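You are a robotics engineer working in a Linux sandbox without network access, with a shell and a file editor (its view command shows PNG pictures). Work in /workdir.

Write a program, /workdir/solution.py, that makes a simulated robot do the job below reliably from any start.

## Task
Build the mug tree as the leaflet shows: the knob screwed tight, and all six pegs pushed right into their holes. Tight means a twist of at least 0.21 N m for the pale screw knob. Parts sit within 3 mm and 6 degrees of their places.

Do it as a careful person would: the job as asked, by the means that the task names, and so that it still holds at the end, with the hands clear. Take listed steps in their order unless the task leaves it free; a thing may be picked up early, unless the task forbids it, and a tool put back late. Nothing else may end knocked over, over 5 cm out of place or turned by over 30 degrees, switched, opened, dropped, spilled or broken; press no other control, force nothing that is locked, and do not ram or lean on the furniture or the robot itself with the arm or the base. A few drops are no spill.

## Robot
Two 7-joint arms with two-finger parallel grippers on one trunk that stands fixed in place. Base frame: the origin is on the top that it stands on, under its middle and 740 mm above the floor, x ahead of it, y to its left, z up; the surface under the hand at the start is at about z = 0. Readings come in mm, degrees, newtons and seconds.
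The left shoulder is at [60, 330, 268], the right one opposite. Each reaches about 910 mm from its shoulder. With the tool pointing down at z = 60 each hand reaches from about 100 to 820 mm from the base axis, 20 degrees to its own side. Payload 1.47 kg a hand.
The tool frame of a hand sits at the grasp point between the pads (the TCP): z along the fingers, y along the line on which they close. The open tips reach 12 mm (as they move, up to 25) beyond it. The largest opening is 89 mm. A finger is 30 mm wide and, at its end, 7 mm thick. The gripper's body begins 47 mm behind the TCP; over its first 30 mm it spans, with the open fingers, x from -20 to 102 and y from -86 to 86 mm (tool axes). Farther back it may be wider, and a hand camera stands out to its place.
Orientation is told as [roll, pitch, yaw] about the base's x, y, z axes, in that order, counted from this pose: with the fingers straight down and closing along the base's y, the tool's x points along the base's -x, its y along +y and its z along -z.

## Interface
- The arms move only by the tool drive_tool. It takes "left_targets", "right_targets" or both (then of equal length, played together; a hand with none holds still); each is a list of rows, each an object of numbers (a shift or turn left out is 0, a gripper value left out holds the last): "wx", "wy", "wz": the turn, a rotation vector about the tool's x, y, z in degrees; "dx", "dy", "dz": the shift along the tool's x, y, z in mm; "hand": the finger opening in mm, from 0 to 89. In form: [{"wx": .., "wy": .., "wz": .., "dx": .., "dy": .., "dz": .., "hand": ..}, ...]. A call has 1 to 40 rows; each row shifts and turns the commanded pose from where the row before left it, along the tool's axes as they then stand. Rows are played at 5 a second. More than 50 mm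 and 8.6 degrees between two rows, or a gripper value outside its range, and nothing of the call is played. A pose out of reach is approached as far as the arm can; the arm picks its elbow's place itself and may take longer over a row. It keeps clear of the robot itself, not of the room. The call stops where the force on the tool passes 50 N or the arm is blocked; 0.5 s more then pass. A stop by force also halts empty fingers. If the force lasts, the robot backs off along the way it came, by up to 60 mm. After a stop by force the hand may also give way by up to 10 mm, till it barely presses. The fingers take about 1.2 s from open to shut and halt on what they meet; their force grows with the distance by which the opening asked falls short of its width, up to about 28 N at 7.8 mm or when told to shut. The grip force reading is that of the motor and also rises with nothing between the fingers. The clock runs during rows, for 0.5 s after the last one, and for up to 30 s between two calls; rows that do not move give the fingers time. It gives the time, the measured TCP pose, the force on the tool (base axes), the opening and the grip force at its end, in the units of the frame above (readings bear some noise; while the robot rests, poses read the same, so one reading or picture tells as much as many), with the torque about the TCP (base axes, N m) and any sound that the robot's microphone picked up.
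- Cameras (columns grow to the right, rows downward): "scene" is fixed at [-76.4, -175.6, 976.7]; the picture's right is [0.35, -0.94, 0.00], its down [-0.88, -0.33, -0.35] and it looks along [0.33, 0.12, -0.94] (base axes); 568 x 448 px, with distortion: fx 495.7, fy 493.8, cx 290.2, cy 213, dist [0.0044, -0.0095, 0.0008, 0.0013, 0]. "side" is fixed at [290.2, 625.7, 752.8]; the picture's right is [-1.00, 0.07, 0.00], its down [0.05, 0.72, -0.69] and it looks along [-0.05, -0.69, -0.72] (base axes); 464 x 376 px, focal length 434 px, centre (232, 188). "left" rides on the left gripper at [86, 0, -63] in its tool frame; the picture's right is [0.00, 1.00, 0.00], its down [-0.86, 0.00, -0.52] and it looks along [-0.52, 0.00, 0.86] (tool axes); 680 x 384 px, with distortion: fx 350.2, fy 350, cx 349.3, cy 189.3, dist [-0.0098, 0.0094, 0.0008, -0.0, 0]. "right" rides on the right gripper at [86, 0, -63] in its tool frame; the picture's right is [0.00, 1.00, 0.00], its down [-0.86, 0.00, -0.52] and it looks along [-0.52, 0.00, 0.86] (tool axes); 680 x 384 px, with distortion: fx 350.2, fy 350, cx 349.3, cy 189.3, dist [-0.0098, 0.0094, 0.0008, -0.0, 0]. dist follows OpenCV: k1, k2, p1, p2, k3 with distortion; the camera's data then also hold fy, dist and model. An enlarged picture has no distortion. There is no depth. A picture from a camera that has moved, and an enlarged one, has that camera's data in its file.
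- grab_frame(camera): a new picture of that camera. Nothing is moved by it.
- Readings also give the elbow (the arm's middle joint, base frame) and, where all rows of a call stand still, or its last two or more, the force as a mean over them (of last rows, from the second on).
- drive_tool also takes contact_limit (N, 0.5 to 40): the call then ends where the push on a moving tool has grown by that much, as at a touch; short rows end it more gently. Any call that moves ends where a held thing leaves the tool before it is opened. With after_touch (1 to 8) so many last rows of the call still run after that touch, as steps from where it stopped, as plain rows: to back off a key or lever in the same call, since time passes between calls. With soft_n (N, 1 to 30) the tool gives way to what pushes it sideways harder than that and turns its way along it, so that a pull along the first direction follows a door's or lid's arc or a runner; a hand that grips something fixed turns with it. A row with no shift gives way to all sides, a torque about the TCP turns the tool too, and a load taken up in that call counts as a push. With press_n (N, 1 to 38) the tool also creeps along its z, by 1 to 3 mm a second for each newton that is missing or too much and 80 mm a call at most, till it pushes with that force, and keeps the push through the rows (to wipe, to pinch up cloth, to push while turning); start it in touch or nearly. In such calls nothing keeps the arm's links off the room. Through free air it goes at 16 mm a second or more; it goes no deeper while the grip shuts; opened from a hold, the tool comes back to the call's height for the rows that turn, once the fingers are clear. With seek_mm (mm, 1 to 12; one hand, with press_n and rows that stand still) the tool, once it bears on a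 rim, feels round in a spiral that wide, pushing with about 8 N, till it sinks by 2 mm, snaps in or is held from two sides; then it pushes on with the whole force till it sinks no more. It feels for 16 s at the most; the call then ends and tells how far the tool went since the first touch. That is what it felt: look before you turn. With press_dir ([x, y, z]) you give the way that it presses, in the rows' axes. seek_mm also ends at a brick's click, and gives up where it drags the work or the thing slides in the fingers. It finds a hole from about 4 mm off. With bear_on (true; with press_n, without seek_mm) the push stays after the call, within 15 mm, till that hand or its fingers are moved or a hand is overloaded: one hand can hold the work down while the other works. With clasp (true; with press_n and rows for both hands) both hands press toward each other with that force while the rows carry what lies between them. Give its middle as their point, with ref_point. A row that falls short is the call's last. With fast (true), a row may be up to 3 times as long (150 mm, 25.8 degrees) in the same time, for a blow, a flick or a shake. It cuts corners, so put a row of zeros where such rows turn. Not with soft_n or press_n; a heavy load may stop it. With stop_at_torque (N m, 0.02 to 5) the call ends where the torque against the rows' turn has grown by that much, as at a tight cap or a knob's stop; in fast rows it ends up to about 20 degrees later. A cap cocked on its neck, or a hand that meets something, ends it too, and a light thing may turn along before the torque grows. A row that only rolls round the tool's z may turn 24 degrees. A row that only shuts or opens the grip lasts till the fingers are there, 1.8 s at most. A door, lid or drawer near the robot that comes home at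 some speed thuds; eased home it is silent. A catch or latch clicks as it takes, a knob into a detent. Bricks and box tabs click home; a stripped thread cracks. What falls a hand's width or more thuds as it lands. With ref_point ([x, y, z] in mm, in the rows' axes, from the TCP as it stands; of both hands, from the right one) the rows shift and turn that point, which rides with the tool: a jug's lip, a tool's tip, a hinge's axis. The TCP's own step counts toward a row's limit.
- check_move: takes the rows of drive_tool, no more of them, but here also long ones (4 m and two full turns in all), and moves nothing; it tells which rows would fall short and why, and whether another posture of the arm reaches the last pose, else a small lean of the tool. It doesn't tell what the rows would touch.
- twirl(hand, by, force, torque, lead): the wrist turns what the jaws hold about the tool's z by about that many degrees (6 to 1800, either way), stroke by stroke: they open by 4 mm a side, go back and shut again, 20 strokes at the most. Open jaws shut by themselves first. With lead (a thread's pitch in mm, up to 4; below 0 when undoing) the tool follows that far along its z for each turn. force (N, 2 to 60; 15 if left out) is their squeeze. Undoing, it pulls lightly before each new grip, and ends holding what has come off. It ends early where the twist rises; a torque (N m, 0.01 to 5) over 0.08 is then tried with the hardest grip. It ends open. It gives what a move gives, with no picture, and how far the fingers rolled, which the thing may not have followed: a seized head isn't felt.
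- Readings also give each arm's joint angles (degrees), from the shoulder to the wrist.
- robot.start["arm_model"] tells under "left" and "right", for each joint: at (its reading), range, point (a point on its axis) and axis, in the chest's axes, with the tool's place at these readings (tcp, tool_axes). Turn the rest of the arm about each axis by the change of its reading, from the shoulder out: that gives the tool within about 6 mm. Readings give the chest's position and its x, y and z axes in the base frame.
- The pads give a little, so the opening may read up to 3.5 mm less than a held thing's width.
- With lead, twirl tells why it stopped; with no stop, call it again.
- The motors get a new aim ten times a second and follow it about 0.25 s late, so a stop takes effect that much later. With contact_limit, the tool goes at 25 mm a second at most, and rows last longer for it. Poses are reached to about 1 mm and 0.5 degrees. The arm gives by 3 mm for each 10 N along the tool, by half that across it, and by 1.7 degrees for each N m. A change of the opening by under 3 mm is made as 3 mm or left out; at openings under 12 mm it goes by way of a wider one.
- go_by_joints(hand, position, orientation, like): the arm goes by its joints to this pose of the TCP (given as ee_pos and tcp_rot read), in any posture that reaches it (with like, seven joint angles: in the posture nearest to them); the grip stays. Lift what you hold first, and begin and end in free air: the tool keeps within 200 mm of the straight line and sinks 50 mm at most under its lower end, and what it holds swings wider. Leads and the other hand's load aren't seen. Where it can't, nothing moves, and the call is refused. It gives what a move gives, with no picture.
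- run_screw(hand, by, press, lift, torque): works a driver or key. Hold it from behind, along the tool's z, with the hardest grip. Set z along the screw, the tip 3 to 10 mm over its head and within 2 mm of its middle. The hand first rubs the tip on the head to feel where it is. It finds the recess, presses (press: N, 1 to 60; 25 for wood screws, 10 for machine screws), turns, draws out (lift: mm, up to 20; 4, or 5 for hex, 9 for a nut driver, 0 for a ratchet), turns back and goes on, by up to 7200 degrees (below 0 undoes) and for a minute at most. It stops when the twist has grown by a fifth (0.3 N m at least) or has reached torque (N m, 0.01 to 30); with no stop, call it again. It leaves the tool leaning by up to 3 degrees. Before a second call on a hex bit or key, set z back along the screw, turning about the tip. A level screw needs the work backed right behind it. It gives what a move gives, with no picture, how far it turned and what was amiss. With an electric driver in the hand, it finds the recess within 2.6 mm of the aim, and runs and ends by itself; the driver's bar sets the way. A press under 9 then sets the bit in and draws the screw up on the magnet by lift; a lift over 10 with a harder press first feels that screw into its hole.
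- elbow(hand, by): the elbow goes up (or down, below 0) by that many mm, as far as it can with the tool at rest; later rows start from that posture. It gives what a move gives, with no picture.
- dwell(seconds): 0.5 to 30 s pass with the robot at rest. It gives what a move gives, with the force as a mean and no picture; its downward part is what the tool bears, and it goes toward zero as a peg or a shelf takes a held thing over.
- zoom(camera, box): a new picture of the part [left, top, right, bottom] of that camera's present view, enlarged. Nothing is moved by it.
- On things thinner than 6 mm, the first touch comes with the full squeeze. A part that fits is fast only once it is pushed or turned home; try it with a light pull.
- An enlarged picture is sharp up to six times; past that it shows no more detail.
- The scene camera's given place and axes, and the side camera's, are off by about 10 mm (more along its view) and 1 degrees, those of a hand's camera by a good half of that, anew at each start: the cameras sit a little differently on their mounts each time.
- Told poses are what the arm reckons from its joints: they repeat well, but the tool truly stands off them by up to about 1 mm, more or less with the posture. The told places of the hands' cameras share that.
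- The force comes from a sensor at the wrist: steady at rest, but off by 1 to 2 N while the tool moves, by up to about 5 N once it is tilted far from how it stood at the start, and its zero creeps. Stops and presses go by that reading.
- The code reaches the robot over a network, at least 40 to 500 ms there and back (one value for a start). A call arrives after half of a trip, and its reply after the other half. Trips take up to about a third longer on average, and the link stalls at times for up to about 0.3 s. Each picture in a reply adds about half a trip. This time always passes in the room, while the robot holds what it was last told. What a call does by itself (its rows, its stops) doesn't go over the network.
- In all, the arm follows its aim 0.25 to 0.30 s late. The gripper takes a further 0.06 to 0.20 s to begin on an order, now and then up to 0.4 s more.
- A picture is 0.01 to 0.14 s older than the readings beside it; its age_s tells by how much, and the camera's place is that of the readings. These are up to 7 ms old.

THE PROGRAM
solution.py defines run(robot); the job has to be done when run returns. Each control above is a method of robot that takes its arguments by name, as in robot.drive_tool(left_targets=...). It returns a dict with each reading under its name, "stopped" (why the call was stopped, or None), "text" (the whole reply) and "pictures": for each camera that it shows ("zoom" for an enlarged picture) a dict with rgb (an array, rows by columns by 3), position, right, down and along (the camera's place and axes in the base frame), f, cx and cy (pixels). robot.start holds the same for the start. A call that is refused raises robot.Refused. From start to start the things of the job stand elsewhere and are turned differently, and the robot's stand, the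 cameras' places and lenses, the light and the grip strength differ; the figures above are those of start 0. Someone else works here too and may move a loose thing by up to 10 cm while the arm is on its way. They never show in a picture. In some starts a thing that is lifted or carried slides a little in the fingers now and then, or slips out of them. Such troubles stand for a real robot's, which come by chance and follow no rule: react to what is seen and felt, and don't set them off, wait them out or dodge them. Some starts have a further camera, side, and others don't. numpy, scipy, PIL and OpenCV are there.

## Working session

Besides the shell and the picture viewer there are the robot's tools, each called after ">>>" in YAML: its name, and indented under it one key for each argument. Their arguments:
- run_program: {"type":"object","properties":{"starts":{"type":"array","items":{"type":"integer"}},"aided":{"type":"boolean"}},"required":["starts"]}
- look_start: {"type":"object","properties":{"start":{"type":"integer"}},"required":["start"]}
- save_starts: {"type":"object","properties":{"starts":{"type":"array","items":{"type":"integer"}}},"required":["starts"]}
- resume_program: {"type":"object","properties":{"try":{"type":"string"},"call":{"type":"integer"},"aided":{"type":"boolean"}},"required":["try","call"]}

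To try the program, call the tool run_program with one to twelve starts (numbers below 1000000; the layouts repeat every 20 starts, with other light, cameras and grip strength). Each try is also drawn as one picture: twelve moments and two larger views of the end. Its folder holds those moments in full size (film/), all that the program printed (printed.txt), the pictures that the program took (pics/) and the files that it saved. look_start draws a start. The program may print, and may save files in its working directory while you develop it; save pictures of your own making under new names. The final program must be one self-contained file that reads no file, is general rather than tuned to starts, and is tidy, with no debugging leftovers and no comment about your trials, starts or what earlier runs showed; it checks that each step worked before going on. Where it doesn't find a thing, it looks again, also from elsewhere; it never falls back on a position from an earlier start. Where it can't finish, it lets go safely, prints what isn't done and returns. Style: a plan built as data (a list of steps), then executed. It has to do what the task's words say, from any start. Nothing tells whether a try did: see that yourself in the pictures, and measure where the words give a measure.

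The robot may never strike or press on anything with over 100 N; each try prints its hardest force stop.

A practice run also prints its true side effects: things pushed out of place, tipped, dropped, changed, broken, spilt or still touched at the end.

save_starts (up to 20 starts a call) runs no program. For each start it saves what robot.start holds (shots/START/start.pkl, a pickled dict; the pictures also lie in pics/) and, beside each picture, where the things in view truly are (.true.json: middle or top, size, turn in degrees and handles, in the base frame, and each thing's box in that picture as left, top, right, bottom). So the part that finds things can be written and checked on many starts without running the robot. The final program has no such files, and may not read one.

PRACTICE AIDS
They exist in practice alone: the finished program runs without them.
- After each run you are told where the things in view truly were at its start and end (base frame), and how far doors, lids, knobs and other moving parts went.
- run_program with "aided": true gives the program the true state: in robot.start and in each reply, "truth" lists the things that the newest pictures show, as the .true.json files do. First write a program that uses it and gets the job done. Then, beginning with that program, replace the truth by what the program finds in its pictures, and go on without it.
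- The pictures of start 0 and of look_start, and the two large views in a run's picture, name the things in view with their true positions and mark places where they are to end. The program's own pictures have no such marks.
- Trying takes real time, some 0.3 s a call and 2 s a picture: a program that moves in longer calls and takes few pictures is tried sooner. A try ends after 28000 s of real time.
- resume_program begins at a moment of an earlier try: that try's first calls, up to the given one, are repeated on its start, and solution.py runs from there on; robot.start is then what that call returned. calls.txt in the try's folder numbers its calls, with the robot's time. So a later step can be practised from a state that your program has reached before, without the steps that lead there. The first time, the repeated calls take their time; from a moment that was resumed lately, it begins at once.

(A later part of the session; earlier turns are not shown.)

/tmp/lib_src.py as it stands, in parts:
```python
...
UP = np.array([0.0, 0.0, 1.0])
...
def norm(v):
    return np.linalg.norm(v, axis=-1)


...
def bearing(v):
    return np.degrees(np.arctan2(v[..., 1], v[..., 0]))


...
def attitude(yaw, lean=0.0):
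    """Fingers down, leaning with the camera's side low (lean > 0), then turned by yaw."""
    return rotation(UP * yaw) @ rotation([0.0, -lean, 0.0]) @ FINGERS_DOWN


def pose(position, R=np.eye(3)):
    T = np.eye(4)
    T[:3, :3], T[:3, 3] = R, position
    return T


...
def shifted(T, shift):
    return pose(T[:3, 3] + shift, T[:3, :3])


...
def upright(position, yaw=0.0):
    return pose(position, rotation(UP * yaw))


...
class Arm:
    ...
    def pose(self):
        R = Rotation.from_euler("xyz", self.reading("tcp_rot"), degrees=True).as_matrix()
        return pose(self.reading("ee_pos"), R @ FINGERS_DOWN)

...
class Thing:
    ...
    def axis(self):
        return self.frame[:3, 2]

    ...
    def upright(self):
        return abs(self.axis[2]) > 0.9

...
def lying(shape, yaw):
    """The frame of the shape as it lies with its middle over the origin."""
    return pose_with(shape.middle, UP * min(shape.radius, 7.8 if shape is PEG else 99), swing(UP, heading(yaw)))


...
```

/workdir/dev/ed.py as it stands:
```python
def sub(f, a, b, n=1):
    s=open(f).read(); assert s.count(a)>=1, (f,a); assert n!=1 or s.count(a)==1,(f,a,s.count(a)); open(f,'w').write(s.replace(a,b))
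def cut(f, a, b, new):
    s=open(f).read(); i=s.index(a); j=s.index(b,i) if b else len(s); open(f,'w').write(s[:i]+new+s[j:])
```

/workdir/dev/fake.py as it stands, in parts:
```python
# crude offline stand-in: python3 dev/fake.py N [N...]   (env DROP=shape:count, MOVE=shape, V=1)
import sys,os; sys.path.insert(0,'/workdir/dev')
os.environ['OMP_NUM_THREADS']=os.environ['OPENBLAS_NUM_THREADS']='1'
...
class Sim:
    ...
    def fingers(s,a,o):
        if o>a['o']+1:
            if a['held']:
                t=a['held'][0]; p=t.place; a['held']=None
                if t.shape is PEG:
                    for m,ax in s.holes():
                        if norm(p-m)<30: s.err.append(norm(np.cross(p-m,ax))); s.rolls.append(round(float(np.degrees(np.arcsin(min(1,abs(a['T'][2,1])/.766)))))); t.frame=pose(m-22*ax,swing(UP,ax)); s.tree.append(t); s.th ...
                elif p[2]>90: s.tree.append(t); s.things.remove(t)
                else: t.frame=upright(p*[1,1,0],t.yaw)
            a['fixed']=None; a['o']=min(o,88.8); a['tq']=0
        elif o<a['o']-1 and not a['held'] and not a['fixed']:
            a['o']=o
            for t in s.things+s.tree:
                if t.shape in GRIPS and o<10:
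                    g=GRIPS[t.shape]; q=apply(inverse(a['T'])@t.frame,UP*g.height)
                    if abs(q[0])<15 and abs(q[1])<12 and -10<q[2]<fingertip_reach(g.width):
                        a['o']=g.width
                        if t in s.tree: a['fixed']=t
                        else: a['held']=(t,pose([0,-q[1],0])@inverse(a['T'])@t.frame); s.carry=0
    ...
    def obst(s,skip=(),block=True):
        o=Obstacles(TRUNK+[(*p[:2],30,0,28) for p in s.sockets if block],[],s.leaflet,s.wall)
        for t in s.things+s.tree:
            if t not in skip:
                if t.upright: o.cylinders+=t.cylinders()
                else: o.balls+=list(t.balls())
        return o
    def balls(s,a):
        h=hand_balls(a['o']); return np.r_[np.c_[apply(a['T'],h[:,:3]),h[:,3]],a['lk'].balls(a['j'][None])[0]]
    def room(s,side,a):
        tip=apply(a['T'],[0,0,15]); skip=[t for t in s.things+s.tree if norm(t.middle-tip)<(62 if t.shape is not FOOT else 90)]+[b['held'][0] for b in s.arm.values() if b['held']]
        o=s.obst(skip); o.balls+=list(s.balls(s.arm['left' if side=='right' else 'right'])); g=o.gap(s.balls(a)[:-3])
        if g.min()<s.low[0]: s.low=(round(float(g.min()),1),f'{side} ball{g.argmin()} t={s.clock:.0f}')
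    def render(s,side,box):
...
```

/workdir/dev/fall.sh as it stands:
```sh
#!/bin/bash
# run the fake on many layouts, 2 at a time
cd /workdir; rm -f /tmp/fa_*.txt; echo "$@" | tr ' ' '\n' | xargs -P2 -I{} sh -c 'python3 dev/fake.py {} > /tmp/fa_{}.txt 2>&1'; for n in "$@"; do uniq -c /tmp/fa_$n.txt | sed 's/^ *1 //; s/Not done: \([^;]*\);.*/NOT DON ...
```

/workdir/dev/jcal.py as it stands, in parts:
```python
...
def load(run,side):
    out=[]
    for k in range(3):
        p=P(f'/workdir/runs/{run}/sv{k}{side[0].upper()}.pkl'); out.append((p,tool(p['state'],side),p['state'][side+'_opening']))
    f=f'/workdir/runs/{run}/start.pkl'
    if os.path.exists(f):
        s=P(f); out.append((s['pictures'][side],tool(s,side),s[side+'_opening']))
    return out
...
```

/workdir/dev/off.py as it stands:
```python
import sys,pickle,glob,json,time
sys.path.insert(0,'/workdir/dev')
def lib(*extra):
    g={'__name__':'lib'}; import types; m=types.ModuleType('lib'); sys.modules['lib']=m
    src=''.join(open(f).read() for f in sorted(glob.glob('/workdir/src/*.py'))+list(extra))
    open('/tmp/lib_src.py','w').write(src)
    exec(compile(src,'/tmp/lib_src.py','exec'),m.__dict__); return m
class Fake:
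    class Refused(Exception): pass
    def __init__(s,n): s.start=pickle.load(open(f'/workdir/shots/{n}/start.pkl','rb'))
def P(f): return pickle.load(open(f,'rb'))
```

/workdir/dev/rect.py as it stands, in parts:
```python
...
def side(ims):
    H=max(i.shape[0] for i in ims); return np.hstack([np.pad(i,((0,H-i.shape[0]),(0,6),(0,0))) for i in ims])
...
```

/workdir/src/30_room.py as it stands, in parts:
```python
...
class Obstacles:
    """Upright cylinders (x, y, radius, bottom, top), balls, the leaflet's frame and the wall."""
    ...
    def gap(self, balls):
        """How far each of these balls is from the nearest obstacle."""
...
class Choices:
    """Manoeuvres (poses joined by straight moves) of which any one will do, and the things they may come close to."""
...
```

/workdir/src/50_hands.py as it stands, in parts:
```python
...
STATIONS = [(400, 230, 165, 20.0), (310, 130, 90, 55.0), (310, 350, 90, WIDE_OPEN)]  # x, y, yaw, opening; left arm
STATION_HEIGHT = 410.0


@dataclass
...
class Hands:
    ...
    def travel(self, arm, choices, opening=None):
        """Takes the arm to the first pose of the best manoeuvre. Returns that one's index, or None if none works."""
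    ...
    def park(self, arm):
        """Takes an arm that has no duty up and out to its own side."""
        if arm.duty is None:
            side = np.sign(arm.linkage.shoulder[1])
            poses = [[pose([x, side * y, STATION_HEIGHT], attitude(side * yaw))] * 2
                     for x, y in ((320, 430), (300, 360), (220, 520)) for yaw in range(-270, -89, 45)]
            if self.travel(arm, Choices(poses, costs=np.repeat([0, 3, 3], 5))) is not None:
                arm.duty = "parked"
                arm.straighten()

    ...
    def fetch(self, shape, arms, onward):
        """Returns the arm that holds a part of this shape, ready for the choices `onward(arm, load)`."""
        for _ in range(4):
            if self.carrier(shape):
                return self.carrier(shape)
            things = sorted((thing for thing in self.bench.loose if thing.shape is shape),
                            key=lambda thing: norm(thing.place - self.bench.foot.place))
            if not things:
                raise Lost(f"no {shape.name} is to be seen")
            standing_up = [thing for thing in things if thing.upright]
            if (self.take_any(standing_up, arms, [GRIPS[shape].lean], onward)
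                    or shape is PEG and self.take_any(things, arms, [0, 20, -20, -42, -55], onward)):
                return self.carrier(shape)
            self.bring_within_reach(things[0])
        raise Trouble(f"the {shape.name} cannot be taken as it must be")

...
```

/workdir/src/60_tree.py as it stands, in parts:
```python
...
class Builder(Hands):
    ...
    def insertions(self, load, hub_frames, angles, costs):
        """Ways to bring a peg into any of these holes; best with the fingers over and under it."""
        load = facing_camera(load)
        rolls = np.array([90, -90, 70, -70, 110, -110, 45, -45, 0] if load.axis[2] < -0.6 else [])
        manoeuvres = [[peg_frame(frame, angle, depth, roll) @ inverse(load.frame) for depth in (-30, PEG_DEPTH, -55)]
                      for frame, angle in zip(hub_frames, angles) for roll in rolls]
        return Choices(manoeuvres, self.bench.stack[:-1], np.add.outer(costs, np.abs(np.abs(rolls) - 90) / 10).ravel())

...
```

```bash
cd /workdir; python3 - <<'EOF'
import sys; sys.path.insert(0,'/workdir/dev')
from ed import *
sub('dev/fake.py',"                else: t.frame=upright(p*[1,1,0],t.yaw)","                elif t.upright: t.frame=upright(p*[1,1,0],t.yaw)\n                else: t.frame=shifted(lying(t.shape,bearing(t.axis)),t.middle*[1,1,0])")
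EOF
(SPY=1 python3 dev/fake.py 7 > /dev/null & SPY=1 python3 dev/fake.py 9 > /dev/null; wait); grep -B9 -m1 'not to be seen' /tmp/spy7/log.txt | cut -c1-220;  grep -B9 -m1 'not to be seen' /tmp/spy9/log.txt | cut -c1-220; grep -B14 -m1 'finds no way' /tmp/spy7/log.txt | cut -c1-200; cat dev/vf.py
```

```text
 495.5    fit#178 fit_peg>sight_hole>measure_peg v[64] ['peg'] d[-0.5 -0.  -1.8] r[-0.   0.4 -0. ] -> [-39.7   0.   43.8] yaw-0.0 ag0.37 n22
 495.5    fit#179 fit_peg>sight_hole>measure_peg v[64] ['peg'] d[-0.5 -0.  -1.8] r[ 0.  -1.2  0. ] -> [-26.   -0.   56.4] yaw0.0 ag0.16 n27
 495.5    fit#180 fit_peg>sight_hole>measure_peg v[64] ['peg'] d[-0.1 -0.  -0.5] r[-0.  -0.6 -0. ] -> [-42.1  -0.   40.5] yaw-0.0 ag0.41 n22
 495.5    fit#181 fit_peg>sight_hole>measure_peg v[64] ['peg'] d[ 0.  0.  0.] r[ 0.  0.  0.] -> [-20.5  -0.   60.7] yaw-0.0 ag0.00 n35
 495.5    fit#182 fit_peg>sight_hole>measure_peg v[64] ['peg'] d[ 0. -0. -0.] r[-0.  0. -0.] -> [-32.7  -0.   52.9] yaw-0.0 ag1.00 n10
 495.5    fit#183 fit_peg>sight_hole>measure_peg v[64] ['peg'] d[-1.7 -0.  -5.1] r[-0.   0.9 -0. ] -> [-37.7  -0.   44.5] yaw0.0 ag1.00 n5
 495.5    fit#184 fit_peg>sight_hole>measure_peg v[64] ['peg'] d[-0.8  0.  -3.4] r[-0.  -0.9 -0. ] -> [-29.9   0.1  52.4] yaw0.0 ag0.59 n15
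 495.5 PIC 65 right fit_peg>sight_hole>look 
 495.5    fit#185 fit_peg>sight_hole>measure_hub v[65] ['hub'] d[ 0.1 -0.2 -0.4] r[ 0.  0.  0.] -> [ 334.4  280.9  199.6] yaw79.9 ag1.00 n39
 495.5 !!!!! Lost the hole is not to be seen
 550.1    fit#212 fit_peg>sight_hole>measure_peg v[73] ['peg'] d[-0.6 -0.  -2.2] r[-0.   0.1 -0. ] -> [-39.9  -0.   43.3] yaw-0.0 ag0.48 n20
 550.1    fit#213 fit_peg>sight_hole>measure_peg v[73] ['peg'] d[-0.5  0.  -1.8] r[ 0.  -1.3  0. ] -> [-26.2  -0.   56.3] yaw0.0 ag0.19 n27
 550.1    fit#214 fit_peg>sight_hole>measure_peg v[73] ['peg'] d[-0.1  0.  -0.6] r[-0. -1. -0.] -> [-42.3   0.   40.2] yaw0.0 ag0.36 n22
 550.1    fit#215 fit_peg>sight_hole>measure_peg v[73] ['peg'] d[ 0.  0.  0.] r[ 0.  0.  0.] -> [-20.5   0.   60.6] yaw-0.0 ag0.00 n35
 550.1    fit#216 fit_peg>sight_hole>measure_peg v[73] ['peg'] d[-0.   0.   0.1] r[-0.  0. -0.] -> [-32.8   0.   52.9] yaw-0.0 ag1.00 n10
 550.1    fit#217 fit_peg>sight_hole>measure_peg v[73] ['peg'] d[-1.7 -0.  -5.1] r[-0.   0.9 -0. ] -> [-37.8  -0.   44.5] yaw0.0 ag1.00 n5
 550.1    fit#218 fit_peg>sight_hole>measure_peg v[73] ['peg'] d[-0.8  0.  -3. ] r[-0.  -1.2 -0. ] -> [-30.2   0.   52.6] yaw0.0 ag0.60 n15
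 550.1 PIC 74 right fit_peg>sight_hole>look 
 550.1    fit#219 fit_peg>sight_hole>measure_hub v[74] ['hub'] d[ 0.  -0.6 -0.4] r[ 0.  0.  0.] -> [205.7 -25.3 199.6] yaw-40.5 ag1.00 n38
 550.1 !!!!! Lost the hole is not to be seen
 305.6 l tighten_knob>twist>roll n4  p[ 333.9  281.5  305. ] F[ 0.  0.  0.] tw0.29 o30.8 J[  86  -67  -41  135  -39  103 -102]  
 307.2 l tighten_knob>twist>roll n4  p[ 333.9  281.5  305. ] F[ 0.  0.  0.] tw0.29 o30.8 J[  87  -68  -42  134  -40  104 -107]  
 308.8 l tighten_knob>twist>roll n4  p[ 333.9  281.5  305. ] F[ 0.  0.  0.] tw0.29 o30.8 J[  89  -69  -42  134  -40  105 -112]  
 310.4 l tighten_knob>twist>roll n4  p[ 333.9  281.5  305. ] F[ 0.  0.  0.] tw0.29 o30.8 J[  90  -71  -42  134  -41  106 -117]  
 312.0 l tighten_knob>twist>roll n4  p[ 333.9  281.5  305. ] F[ 0.  0.  0.] tw0.29 o30.8 J[  92  -72  -42  134  -42  107 -122]  
 313.6 l tighten_knob>twist>roll n4  p[ 333.9  281.5  305. ] F[ 0.  0.  0.] tw0.29 o30.8 J[  93  -73  -42  134  -43  108 -127]  
 315.2 l tighten_knob>twist>roll n4  p[ 333.9  281.5  305. ] F[ 0.  0.  0.] tw0.29 o30.8 J[  94  -74  -42  134  -43  109 -132]  
 316.5 l tighten_knob>stand_off>set_fingers n1  p[ 333.9  281.5  305. ] F[ 0.  0.  0.] tw-0.00 o55.0 J[  94  -74  -42  134  -43  109 -132]  
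 317.9 l tighten_knob>stand_off>move n3  p[ 333.8  281.5  375. ] F[ 0.  0.  0.] tw-0.00 o55.0 J[  97  -67  -37  121  -38  115 -133]  
 319.1 r tighten_knob>stand_off>move n2  p[ 383.6  231.8   58. ] F[ 0.  0.  0.] tw-0.00 o60.0 J[  43   57   -3   78   73   79 -134]  
 320.5 r tighten_knob>stand_off>move n3  p[ 429.5  185.9   84.2] F[ 0.  0.  0.] tw-0.00 o60.0 J[  38   55   -5   76   70   85 -133]  
 320.5 ===== lower peg 1
 324.3 l go>park>travel n15  p[ 319.9  429.9  410. ] F[ 0.  0.  0.] tw-0.00 o55.0 J[ 58 -57 -35 115 -32 113 -67]  
 329.7 r go>park>travel n23  p[ 319.7 -430.   409.9] F[ 0.  0.  0.] tw-0.00 o60.0 J[ 16 -40 -21 118 -14 100 -93]  
 329.7 !!!!! NoWay the right arm finds no way
# view/redo logged fits: python3 dev/vf.py RUN fit#...   (red = prior, green = result)
import sys,os; sys.path.insert(0,'/workdir/dev')
from off import *
if 'lib' not in sys.modules: lib()
L=sys.modules['lib']; from lib import *
np.set_printoptions(suppress=True,linewidth=200,precision=2)
SH={s.name:s for s in (HUB,SPACER,COLLAR,KNOB,PEG,FOOT,ROD)}; SH['disc']=DISC; SH['block']=Turned("block","pale",[(12,0),(12,20)])
def rd(run): return run if '/' in run else glob.glob(f'/workdir/runs/{run}')[0]
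def V(run,n,frame=None,tool=None,table=None,in_way=None):
    d=P(f'{rd(run)}/v{n:03d}.pkl'); p=d['pic']; p['rgb']=cv2.imdecode(p['rgb'],1)
    v=View(p,d['frame'] if frame is None else frame,d['table'] if table is None else table,d['tool'] if tool is None else tool,d['opening'],d['in_way'] if in_way is None else in_way); v.truth=d['truth']; v.side=d['side']; v.n=n; return v
_f={}
def F(run,k):
    if run not in _f: _f[run]=P(f'{rd(run)}/fits.pkl')
    f=dict(_f[run][k]); f['views']=[V(run,*a) for a in f['views']]
    for key in('things','hiding'): f[key]=[Thing(SH[n],T) for n,T in f[key] if n in SH]
    return f
def img(v,scale=1):
    im=(255*np.clip((v.light-6)/255,0,1)**.7).astype(np.uint8)[...,::-1].copy()
    return cv2.resize(im,None,fx=scale,fy=scale,interpolation=cv2.INTER_CUBIC)
def dots(im,v,pts,c,scale=1):
    for q in (v.project(pts)+.5)*scale-.5: cv2.circle(im,tuple(np.round(np.clip(q,-999,9999)*8).astype(int)),9,c,-1,cv2.LINE_AA,3)
def show(ims,cols=2):
    h=max(i.shape[0] for i in ims); w=max(i.shape[1] for i in ims); out=np.zeros((h*(-(-len(ims)//cols)),w*min(cols,len(ims)),3),np.uint8)
    for k,i in enumerate(ims): out[k//cols*h:k//cols*h+i.shape[0],k%cols*w:k%cols*w+i.shape[1]]=i
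    cv2.imwrite('/workdir/dev/m.png',out)
def drawfit(f,scale=1,motion=None):
    out=[]
    for v in f['views']:
        im=img(v,scale)
        for M,c in((np.eye(4),(0,0,255)),(f['motion'] if motion is None else motion,(0,255,0))): dots(im,v,visible_edges(v,[t.moved(M) for t in f['things']],f['hiding'],**f['marks']).points,c,scale)
        out.append(im)
    return out
if __name__=='__main__':
    sc=float(os.environ.get('S',1)); show([i for k in sys.argv[2:] for i in (drawfit(F(sys.argv[1],int(k)),sc)[-int(os.environ.get('N',9)):] if k[0]!='v' else [img(V(sys.argv[1],int(k[1:])),sc)])],int(os.environ.get('C',2)))
```

```bash
cd /workdir; python3 - <<'EOF'
import sys; sys.path.insert(0,'/workdir/dev')
from ed import *
f='src/50_hands.py'
sub(f,'[0, 20, -20, -42, -55], onward)','[0, 20, 38, -12, -42, -55], onward)')
cut(f,'            poses = [[pose([x, side * y, STATION_HEIGHT], attitude(side * yaw))] * 2','                arm.duty = "parked"','''            places = np.repeat(PARKING_PLACES, 5, 0) * [1, side, 1]
            poses = [[pose(place, attitude(side * (45 * (k % 5) - 270)))] * 2 for k, place in enumerate(places)]
            tree = self.bench.foot.place if self.bench.foot else np.zeros(3)
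            costs = np.repeat([0, 3, 3, 4], 5) + np.maximum(300 - norm((places - tree)[:, :2]), 0) / 15
            if self.travel(arm, Choices(poses, costs=costs)) is not None:
''')
sub(f,'''STATION_HEIGHT = 410.0
''','''STATION_HEIGHT = 410.0
PARKING_PLACES = [(x, y, STATION_HEIGHT) for x, y in ((320, 430), (300, 360), (220, 520), (140, 570))]
''')
sub(f,'"""Takes an arm that has no duty up and out to its own side."""','"""Takes an arm that has no duty up and out to its own side, well away from the tree."""')
f='src/60_tree.py'
sub(f,'''        rolls = np.array([90, -90, 70, -70, 110, -110, 45, -45, 0] if load.axis[2] < -0.6 else [])
''','''        end_in_sight = load.axis[2] < -0.6 and load.axis[0] < 0.25
        rolls = np.array([90, -90, 70, -70, 110, -110, 45, -45, 0] if end_in_sight else [])
''')
EOF
time dev/fall.sh 7 9 0 14 17 11| awk '/SHORT/{n++; if(n>2) next} /==/{n=0} {print}'
```

```text
== layout 7 
lower peg 1: the right arm finds no way
   SHORT right [ -76.8  -23.6   70.7  103.2   50.5   89.7 -169. ] [[4.2]]
   SHORT right [-142.9  -82.6  107.5    3.4  143.8  124.1   34.9] [[11.8]]
upper peg 3: the peg is out of reach
upper peg 3: the right arm finds no way
upper peg 3: the peg is out of reach
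upper peg 3: the right arm finds no way
upper peg 3: the peg is out of reach
upper peg 3: the right arm finds no way
upper peg 3: the peg is out of reach
upper peg 3: the right arm finds no way
Not done: upper peg 3
   [30, 68, 105, 153, 185, 226, 326, 376, 423, 470, 536, 585, 657, 657] calls 390 pics 86 gap (-3.3, 'left ball20 t=593') j3 126 err 0.4 rolls [89, 88, 70, 90, 70] cpu 71
== layout 9 
   [28, 65, 102, 139, 172, 243, 345, 385, 433, 477, 517, 562, 609, 618] calls 369 pics 85 gap (5.5, 'left ball6 t=153') j3 70 err 0.2 rolls [89, 90, 90, 90, 45, 90] cpu 50
== layout 0 
   [28, 66, 104, 152, 187, 291, 393, 441, 487, 532, 572, 616, 660, 670] calls 395 pics 90 gap (1.6, 'left ball15 t=212') j3 114 err 0.2 rolls [90, 90, 90, 70, 70, 70] cpu 74
== layout 14 
   [28, 66, 104, 140, 172, 270, 368, 412, 459, 507, 553, 603, 649, 661] calls 386 pics 88 gap (-15.8, 'right ball5 t=228') j3 89 err 0.1 rolls [70, 70, 70, 90, 90, 70] cpu 77
== layout 17 
   [28, 66, 102, 138, 171, 269, 368, 413, 459, 504, 542, 586, 629, 638] calls 386 pics 88 gap (-10.1, 'right ball28 t=262') j3 55 err 0.2 rolls [90, 90, 90, 90, 90, 89] cpu 76
== layout 11 
   [28, 65, 102, 138, 205, 247, 347, 390, 433, 478, 522, 568, 612, 622] calls 371 pics 85 gap (5.5, 'left ball17 t=186') j3 90 err 0.2 rolls [90, 90, 90, 89, 90, 90] cpu 67
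real	3m36.951s
user	6m49.121s
sys	0m1.562s
```

```bash
cd /workdir; python3 - <<'EOF'
import sys; sys.path.insert(0,'/workdir/dev')
from ed import *
sub('dev/fake.py',"""s.low=(round(float(g.min()),1),f'{side} ball{g.argmin()} t={s.clock:.0f}')""","""
            q=s.balls(a)[g.argmin()][None]; parts=dict(cyl=Obstacles(o.cylinders),balls=Obstacles(balls=o.balls),leaf=Obstacles(leaflet=o.leaflet,wall=(UP*0,999)),wall=Obstacles(wall=o.wall),table=Obstacles())
            s.low=(round(float(g.min()),1),f'{side} ball{g.argmin()} {q[0,:3].round()} {min(parts,key=lambda k:parts[k].gap(q)[0]-(k=="table")*.1)} t={s.clock:.0f}')""")
sub('dev/fake.py',"o=s.obst(skip); o.balls+=","o=s.obst(skip); o.balls=o.balls+")
EOF
grep -A15 "^== 7 " dev/summ.txt | cut -c1-60 | grep -v "mug peg"; (SPY=1 python3 dev/fake.py 14 | tail -1 & SPY=1 python3 dev/fake.py 17 | tail -1; wait); SPY=1 WHY=1 python3 dev/fake.py 7 | cut -c1-250
```

```text
== 7 ['scene', 'right', 'left', 'side'] [417.9, 485.9, 260.2
    long red spacer [451.0, 220.0, 26.0] [36.0, 36.0, 52.0] 
    mug tree foot [334.0, 281.0, 141.0] [160.0, 160.0, 281.0
    mug tree leaflet [599.0, 540.0, 133.0] [420.0, 193.0, 26
    pale peg hub [176.0, 325.0, 25.0] [58.0, 58.0, 50.0] -7.
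    pale peg hub [237.0, 510.0, 25.0] [58.0, 58.0, 50.0] 17.
    pale screw knob [423.0, 158.0, 24.0] [31.0, 31.0, 48.0] 
    round mallet [595.0, -240.0, 120.0] [74.0, 74.0, 240.0] 
    short red collar [331.0, 473.0, 10.0] [36.0, 36.0, 20.0]
== 8 ['scene', 'right', 'left', 'side'] [419.3, 196.2, 276.8
   [28, 66, 102, 138, 171, 269, 368, 413, 459, 504, 542, 586, 629, 638] calls 386 pics 88 gap (-10.1, 'right ball28 [-60. -78. 481.] cyl t=262') j3 55 err 0.2 rolls [90, 90, 90, 90, 90, 89] cpu 79
   [28, 66, 104, 140, 172, 270, 368, 412, 459, 507, 553, 603, 649, 661] calls 386 pics 88 gap (-15.8, 'right ball5 [ 454. -403.  429.] wall t=228') j3 89 err 0.1 rolls [70, 70, 70, 90, 90, 70] cpu 81
== layout 7 
the right arm finds no way [ 320. -430.  410.] [ 15.8 -39.9 -21.3 117.8 -13.7  99.8 -93.2] other [ 140.  570.  410.] parked [ 51.6 -83.6 -24.1 111.6 -42.9 143.4 -77.9]
0 [ 334.  281.  370.] J4@25 J7@23 J4@25 J7@23 J4@25 J7@23 J4@24 J7@23
1 [ 334.  281.  370.] J4@25 J7@24 J4@25 J7@24 J4@25 J7@24 J4@23 J7@23
2 [ 334.  281.  370.] J4@25 J7@24 J4@25 J7@24 J4@25 J7@24 J4@23 J7@23
3 [ 334.  281.  370.] J4@25 J7@25 J4@25 J7@25 J4@25 J7@25 J7@23 J7@23
4 [ 334.  281.  370.] J7@25 J4@25 J7@25 J4@25 J7@25 J4@25 J7@23 J4@23
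5 [ 334.  281.  370.] J7@22 J4@25 J7@22 J4@25 J7@22 J4@25 J7@22 J4@23
6 [ 334.  281.  370.] J4@25 J7@20 J4@25 J7@20 J4@25 J7@20 J4@23 J7@19
7 [ 334.  281.  370.] J4@25 J7@18 J4@25 J7@18 J4@25 J7@18 J4@23 J7@18
8 [ 334.  281.  370.] J4@25 J7@17 J4@25 J7@17 J4@25 J7@17 J4@23 J7@16
9 [ 334.  281.  370.] J4@25 J7@16 J4@25 J7@16 J4@25 J7@16 J4@23 J7@16
10 [ 334.  281.  370.] J4@25 J7@15 J4@25 J7@15 J4@25 J7@15 J4@23 J7@15
11 [ 334.  281.  370.] J4@25 J7@14 J4@25 J7@14 J4@25 J7@14 J4@23 J7@14
12 [ 334.  281.  370.] J4@25 J7@14 J4@25 J7@14 J4@25 J7@14 J4@23 J7@14
13 [ 334.  281.  370.] J4@25 J7@13 J4@25 J7@13 J4@25 J7@13 J4@23 J7@13
14 [ 334.  281.  370.] J4@25 J7@13 J4@25 J7@13 J4@25 J7@13 J4@23 J7@13
15 [ 334.  281.  370.] J4@25 J7@12 J4@25 J7@12 J4@25 J7@12 J4@23 J7@12
16 [ 334.  281.  370.] J4@25 J4@25 J4@25 J4@23
17 [ 334.  281.  370.] J4@25 J4@25 J4@25 J4@23
18 [ 334.  281.  370.] J4@25 J4@25 J4@25 J4@25 J4@25 J4@25 J4@24 J4@24
19 [ 334.  281.  370.] J4@25 J4@25 J4@25 J4@24
20 [ 334.  281.  370.] J4@25 J4@25 J4@25 J4@24
21 [ 334.  281.  370.] J4@25 J7@21 J4@25 J7@21 J4@25 J7@21 J4@24 J7@21
22 [ 334.  281.  370.] J4@25 J7@21 J4@25 J7@21 J4@25 J7@21 J4@24 J7@21
23 [ 334.  281.  370.] J4@25 J7@22 J4@25 J7@22 J4@25 J7@22 J4@24 J7@22
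[30, 68, 105, 153, 185, 226, 326, 335] real 37 cpu 36
```

```bash
cd /workdir; fl() { awk -v a=$2 -v b=$3 '$1>=a && $1<=b' /tmp/spy$1/log.txt | grep -E "^ *[0-9.]+ ([rl] |=====|REF|!!!)" | sed -E 's/ F\[[^]]*\] tw[^ ]* / /; s/ +/ /g; s/STOP.*/STOP/' | cut -c1-150 | uniq; }; fl 14 205 240; echo; fl 17 250 272; SPY=1 python3 dev/fake.py 7 >/dev/null; grep -A15 "^== 7 " dev/summ.txt | cut -c1-60 | grep "mug peg"; fl 7 465 600
```

```text
 206.2 r take>go>travel n20 p[410.4 -73.1 115.7] o55.0 J[ 12 2 33 137 -39 43 -71] 
 207.6 r take>steer>move n3 p[421.6 -80.6 85.9] o55.0 J[ 12 8 31 137 -47 40 -66] 
 210.5 r take>steer>move n3 {'contact_limit': 5} p[439.8 -93. 38.9] o55.0 J[ 12 16 27 135 -59 37 -58] 
 211.9 r take>steer>move n3 {'contact_limit': 5} p[443.3 -95.4 29.8] o55.0 J[ 12 18 26 135 -61 36 -56] 
 213.6 r relocate>take>set_fingers n1 p[443.3 -95.4 29.8] o30.8 J[ 12 18 26 135 -61 36 -56] 
 215.4 r relocate>take>move n5 p[443.3 -95.4 59.8] o30.8 J[ 10 13 28 136 -54 38 -62] 
 216.8 r relocate>take>move n3 p[443.4 -95.4 119.8] o30.8 J[ 8 3 32 136 -41 42 -75] 
 220.4 r set_down>go>travel n14 p[376.9 -12.2 81.3] o30.8 J[ -19 32 40 128 54 58 -144] 
 221.8 r set_down>steer>move n3 p[376.9 -12. 46.1] o30.8 J[ -17 38 38 127 53 55 -146] 
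 223.4 r set_down>steer>move n5 {'contact_limit': 3} p[376.8 -12. 31.5] o30.8 J[ -16 40 37 126 53 53 -148] STOP
 224.8 r set_down>release>set_fingers n1 p[376.8 -12. 31.5] o55.0 J[ -16 40 37 126 53 53 -148] 
 226.2 r relocate>set_down>move n3 p[408.4 -67. 61.1] o55.0 J[ -22 36 34 123 47 63 -145] 
 229.8 r grasp_options>park>travel n14 p[ 320.5 -429.9 410.1] o55.0 J[ -48 -38 16 118 10 98 -124] 
 233.7 l take>go>travel n14 p[369.9 -0. 130.2] o55.0 J[ 39 4 8 129 -1 47 -103] 
 235.1 l take>steer>move n3 p[ 369.9 0.2 97.1] o55.0 J[ 39 8 8 131 -2 41 -102] 
 238.0 l take>steer>move n3 {'contact_limit': 5} p[ 370. 0.3 45.2] o55.0 J[ 39 15 8 132 -4 33 -101] 
 239.4 l take>steer>move n3 {'contact_limit': 5} p[ 369.9 0.2 35.1] o55.0 J[ 39 16 7 132 -4 31 -100] 

 250.3 r thread>steer>move n1 p[284.2 -99.1 326.7] o30.8 J[ 36 -31 7 129 4 82 -123] 
 251.3 r thread>steer>move n1 p[284.3 -99.2 319.8] o30.8 J[ 36 -31 7 130 4 81 -123] 
 252.7 r thread>sink>move n4 {'contact_limit': 8} p[284.3 -99.2 314.4] o30.8 J[ 36 -31 7 131 4 80 -123] STOP
 261.5 r start_knob n40 p[284.2 -98.9 311.3] o30.8 J[-38 -65 48 127 43 103 146] 
 262.7 r start_knob n2 p[284.3 -99. 311.3] o30.8 J[-41 -68 47 127 45 106 160] 
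 264.1 r start_knob>move n3 p[284.3 -99. 316.3] o30.8 J[-41 -67 47 126 45 106 160] 
 265.5 r start_knob>rest n3 p[284.3 -99. 316.3] o30.8 J[-41 -67 47 126 45 106 160] 
 266.7 r start_knob>move n2 p[284.3 -99. 313.3] o30.8 J[-41 -68 47 126 45 106 160] 
 268.1 r start_knob>rest n3 p[284.3 -99. 313.3] o30.8 J[-41 -68 47 126 45 106 160] 
 269.5 r start_knob>release>set_fingers n1 p[284.3 -99. 313.3] o55.0 J[-41 -68 47 126 45 106 160] 
 269.5 ===== knob tight
 270.5 r tighten_knob>steer>move n1 p[283.7 -99.1 313.4] o55.0 J[-41 -68 47 127 45 106 160] 
    dark mug peg [221.0, 29.0, 56.0] [17.0, 17.0, 95.0] 59.0
    dark mug peg [247.0, 70.0, 56.0] [17.0, 17.0, 95.0] 59.0
    dark mug peg [262.0, 4.0, 56.0] [17.0, 17.0, 95.0] 59.0 
    dark mug peg [272.0, 111.0, 56.0] [17.0, 17.0, 95.0] 59.
    dark mug peg [287.0, 45.0, 56.0] [17.0, 17.0, 95.0] 59.0
    dark mug peg [313.0, 86.0, 56.0] [17.0, 17.0, 95.0] 59.0
 465.2 r fit_peg>push_in n16 {'contact_limit': 7} p[ 386.3 236.8 161.3] o14.0 J[ 8 61 60 78 1 61 -161] 
 466.6 r fit_peg>push_in>move n4 {'contact_limit': 13} p[ 381.4 240.9 156. ] o14.0 J[ 9 61 60 79 1 60 -161] STOP
 467.8 r fit_peg>release>set_fingers n1 p[ 381.4 240.9 156. ] o30.0 J[ 9 61 60 79 1 60 -161] 
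 469.8 r fit_peg>move n6 p[ 425.6 204. 204.1] o30.0 J[ 5 59 61 72 2 70 -162] 
 469.8 ===== upper peg 1
 475.0 r take_peg>park>travel n22 p[ 320. -430.2 409.5] o30.0 J[ -86 -50 33 116 26 107 -145] 
 476.3 l present_hole>turn_tree>set_fingers n1 p[ 334.5 281. 305.1] o55.0 J[ 38 -43 -19 138 -13 83 40] 
 477.3 l turn_tree>steer>move n1 p[ 334.4 281.1 305.1] o55.0 J[ 38 -43 -19 138 -13 83 40] 
 479.0 l present_hole>turn_tree>roll n4 p[ 334.4 281.1 305.1] o46.0 J[ 22 -40 -8 138 -5 82 91] 
 482.2 l present_hole>turn_tree>roll n9 p[ 334.4 281.1 305.1] o30.8 J[ 38 -43 -19 138 -13 83 40] 
 483.2 l present_hole>turn_tree>set_fingers n1 p[ 334.4 281.1 305.1] o30.8 J[ 38 -43 -19 138 -13 83 40] 
 484.4 l present_hole>turn_tree>bear_down n2 {'press_n': 12.0, 'press_dir': [-0.0, -0.0, 1.0], 'bear_on': True} p[ 334.4 281.1 305.1] o30.8 J[ 38 -43 
 489.0 r take>go>travel n19 p[ 317.7 123. 157.9] o30.0 J[ -83 -48 115 85 50 99 -167] 
 490.4 r take>steer>move n3 p[ 304. 119.6 128.1] o30.0 J[ -80 -49 115 91 51 95 -169] 
 493.3 r take>steer>move n3 {'contact_limit': 5} p[ 282.9 113.8 81. ] o30.0 J[ -76 -50 117 98 54 89 -170] 
 494.7 r take>steer>move n3 {'contact_limit': 5} p[ 278.7 112.7 71.9] o30.0 J[ -76 -51 117 99 54 88 -171] 
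 496.1 r relocate>take>set_fingers n1 p[ 278.7 112.7 71.9] o14.0 J[ -76 -51 117 99 54 88 -171] 
 497.9 r relocate>take>move n5 p[ 278.7 112.7 101.9] o14.0 J[ -75 -48 115 98 52 91 -169] 
 499.3 r relocate>take>move n3 p[ 278.7 112.7 161.9] o14.0 J[ -74 -43 112 94 48 96 -166] 
 501.9 r set_down>go>travel n9 p[414.9 -4.9 113.7] o14.0 J[ -83 -45 102 115 66 84 -143] 
 503.3 r set_down>steer>move n3 p[414.9 -4.8 78.9] o14.0 J[ -85 -48 106 116 70 81 -146] 
 505.1 r set_down>steer>move n5 {'contact_limit': 3} p[414.9 -4.9 59.8] o14.0 J[ -87 -49 108 116 72 80 -147] 
 506.3 r set_down>release>set_fingers n1 p[414.9 -4.9 59.8] o30.0 J[ -87 -49 108 116 72 80 -147] 
 507.7 r relocate>set_down>move n3 p[435.8 -25.8 123.2] o30.0 J[ -87 -45 102 113 65 86 -145] 
 510.5 r take>go>travel n10 p[410. -0.1 160.3] o30.0 J[ -62 -48 90 117 51 72 -158] 
 511.9 r take>steer>move n3 p[ 407.2 0.7 127.5] o30.0 J[ -63 -49 94 119 54 69 -159] 
 514.8 r take>steer>move n3 {'contact_limit': 5} p[ 407.2 0.8 75.4] o30.0 J[ -66 -52 101 121 60 63 -161] 
 516.0 r take>steer>move n2 {'contact_limit': 5} p[ 407.2 0.7 65.5] o30.0 J[ -67 -53 103 121 61 62 -162] 
 517.4 r fetch>take>set_fingers n1 p[ 407.2 0.7 65.5] o14.0 J[ -67 -53 103 121 61 62 -162] 
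 519.2 r fetch>take>move n5 p[ 407.2 0.6 95.5] o14.0 J[ -65 -51 98 121 58 65 -160] 
 520.6 r fetch>take>move n3 p[ 407.2 0.6 155.5] o14.0 J[ -61 -48 90 118 51 72 -157] 
 525.0 r fit_peg>go>travel n18 p[ 413. 215.7 291.9] o14.0 J[-112 -51 122 60 87 110 -22] 
 526.0 r fit_peg>steer>move n1 p[ 409.6 218.6 287.9] o14.0 J[-110 -51 122 62 86 109 -22] 
 527.2 r push_in>steer>move n2 p[ 403.2 224.9 276.6] o14.0 J[-109 -51 122 64 87 107 -23] 
 531.2 r fit_peg>push_in n16 {'contact_limit': 7} p[ 389.6 236.6 265.3] o14.0 J[-106 -51 122 66 87 105 -24] 
 532.6 r fit_peg>push_in>move n4 {'contact_limit': 13} p[ 385.3 240.2 260.6] o14.0 J[-105 -51 122 67 87 105 -24] STOP
 533.8 r fit_peg>release>set_fingers n1 p[ 385.3 240.2 260.6] o30.0 J[-105 -51 122 67 87 105 -24] 
 535.8 r fit_peg>move n6 p[ 428.7 202.7 308.8] o30.0 J[-116 -51 123 56 87 112 -20] 
 535.8 ===== upper peg 2
 540.2 r take_peg>park>travel n18 p[ 319.3 -430. 409.6] o30.0 J[ -74 -45 29 117 21 103 -138] 
 541.5 l present_hole>turn_tree>set_fingers n1 p[ 334.4 281.1 305.1] o55.0 J[ 38 -43 -19 138 -13 83 40] 
 542.5 l turn_tree>steer>move n1 p[ 334.5 281.1 305.1] o55.0 J[ 38 -43 -19 138 -13 83 40] 
 544.1 l present_hole>turn_tree>roll n3 p[ 334.5 281.1 305.1] o46.0 J[ 25 -41 -11 138 -7 82 80] 
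 546.9 l present_hole>turn_tree>roll n7 p[ 334.5 281.1 305.1] o30.8 J[ 37 -43 -19 138 -13 83 40] 
 548.5 l present_hole>turn_tree>roll n3 p[ 334.5 281.1 305.1] o46.0 J[ 25 -41 -11 138 -7 82 80] 
 551.3 l present_hole>turn_tree>roll n7 p[ 334.5 281.1 305.1] o30.8 J[ 37 -43 -19 138 -13 83 40] 
 552.9 l present_hole>turn_tree>roll n3 p[ 334.5 281.1 305.1] o46.0 J[ 25 -41 -10 138 -7 82 79] 
 555.7 l present_hole>turn_tree>roll n7 p[ 334.5 281.1 305.1] o30.8 J[ 37 -43 -19 138 -13 83 40] 
 556.7 l present_hole>turn_tree>set_fingers n1 p[ 334.5 281.1 305.1] o30.8 J[ 37 -43 -19 138 -13 83 40] 
 557.9 l present_hole>turn_tree>bear_down n2 {'press_n': 12.0, 'press_dir': [-0.0, -0.0, 1.0], 'bear_on': True} p[ 334.5 281.1 305.1] o30.8 J[ 37 -43 
 561.7 r take>go>travel n15 p[ 353.3 62.7 144.7] o30.0 J[-92 -74 91 76 71 131 -4] 
 563.1 r take>steer>move n3 p[ 333.3 57.3 118.8] o30.0 J[-87 -76 91 84 72 128 -7] 
 566.0 r take>steer>move n3 {'contact_limit': 5} p[ 302.4 49.1 77.8] o30.0 J[-80 -79 93 93 74 125 -9] 
 567.2 r take>steer>move n2 {'contact_limit': 5} p[ 296.4 47.4 70. ] o30.0 J[-78 -79 93 95 74 124 -9] 
 568.6 r fetch>take>set_fingers n1 p[ 296.4 47.4 70. ] o14.0 J[-78 -79 93 95 74 124 -9] 
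 570.4 r fetch>take>move n5 p[ 296.4 47.4 100. ] o14.0 J[-78 -77 91 94 72 126 -9] 
 571.8 r fetch>take>move n3 p[ 296.4 47.4 160. ] o14.0 J[-79 -73 86 91 68 131 -8] 
 574.4 r fit_peg>go>travel n9 p[ 392.8 197.4 287. ] o14.0 J[-131 -71 123 31 116 132 23] 
 575.4 r fit_peg>steer>move n1 p[ 389.5 202.4 281.7] o14.0 J[-131 -71 123 32 116 131 22] 
 576.6 r push_in>steer>move n2 p[ 384.8 210.7 269.7] o14.0 J[-129 -71 123 33 115 130 21] 
 580.6 r fit_peg>push_in n16 {'contact_limit': 7} p[ 375.8 226.4 258.6] o14.0 J[-128 -73 123 31 116 128 22] 
 582.0 r fit_peg>push_in>move n4 {'contact_limit': 13} p[ 372.6 231.9 253.2] o14.0 J[-128 -74 123 30 116 127 22] STOP
 583.2 r fit_peg>release>set_fingers n1 p[ 372.6 231.9 253.2] o30.0 J[-128 -74 123 30 116 127 22] 
 585.2 r fit_peg>move n6 p[ 339.4 212.3 266.1] o30.0 J[-126 -84 76 28 170 142 34] 
 585.2 ===== upper peg 3
 586.5 l present_hole>turn_tree>set_fingers n1 p[ 334.5 281.1 305.1] o55.0 J[ 37 -43 -19 138 -13 83 40] 
 587.5 l turn_tree>steer>move n1 p[ 334.5 281.1 305.2] o55.0 J[ 37 -43 -19 138 -13 83 40] 
 589.2 l present_hole>turn_tree>roll n4 p[ 334.5 281.1 305.2] o46.0 J[ 21 -40 -8 138 -5 82 91] 
 592.4 l present_hole>turn_tree>roll n9 p[ 334.5 281.1 305.2] o30.8 J[ 37 -43 -19 138 -13 83 39] 
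 594.3 l present_hole>turn_tree>roll n4 p[ 334.5 281.1 305.2] o46.0 J[ 21 -40 -8 138 -5 82 91] 
 597.5 l present_hole>turn_tree>roll n9 p[ 334.5 281.1 305.2] o30.8 J[ 37 -43 -19 138 -13 83 39] 
 598.5 l present_hole>turn_tree>set_fingers n1 p[ 334.5 281.1 305.2] o30.8 J[ 37 -43 -19 138 -13 83 39] 
 599.7 l present_hole>turn_tree>bear_down n2 {'press_n': 12.0, 'press_dir': [-0.0, -0.0, 1.0], 'bear_on': True} p[ 334.5 281.1 305.2] o30.8 J[ 37 -43 
 599.7 !!!!! NoWay the peg is out of reach
```

```bash
cd /workdir && ls && wc -l src/*.py && cat dev/build.sh dev/fall.sh
```

```text
__pycache__
dev
pics
runs
shots
solution.py
src
start0
   125 src/00_head.py
   282 src/10_arm.py
   451 src/20_vision.py
   213 src/25_find.py
   148 src/30_room.py
   207 src/40_bench.py
   251 src/50_hands.py
   402 src/60_tree.py
    42 src/70_plan.py
  2121 total
#!/bin/bash
# build.sh [extra files]: concatenates src (+ extras) into solution.py
cd /workdir; cat src/*.py "$@" > solution.py; python3 -m py_compile solution.py
#!/bin/bash
# run the fake on many layouts, 2 at a time
cd /workdir; rm -f /tmp/fa_*.txt; echo "$@" | tr ' ' '\n' | xargs -P2 -I{} sh -c 'python3 dev/fake.py {} > /tmp/fa_{}.txt 2>&1'; for n in "$@"; do uniq -c /tmp/fa_$n.txt | sed 's/^ *1 //; s/Not done: \([^;]*\);.*/NOT DONE from \1/' | grep -v "is built" | cut -c1-200; done
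```

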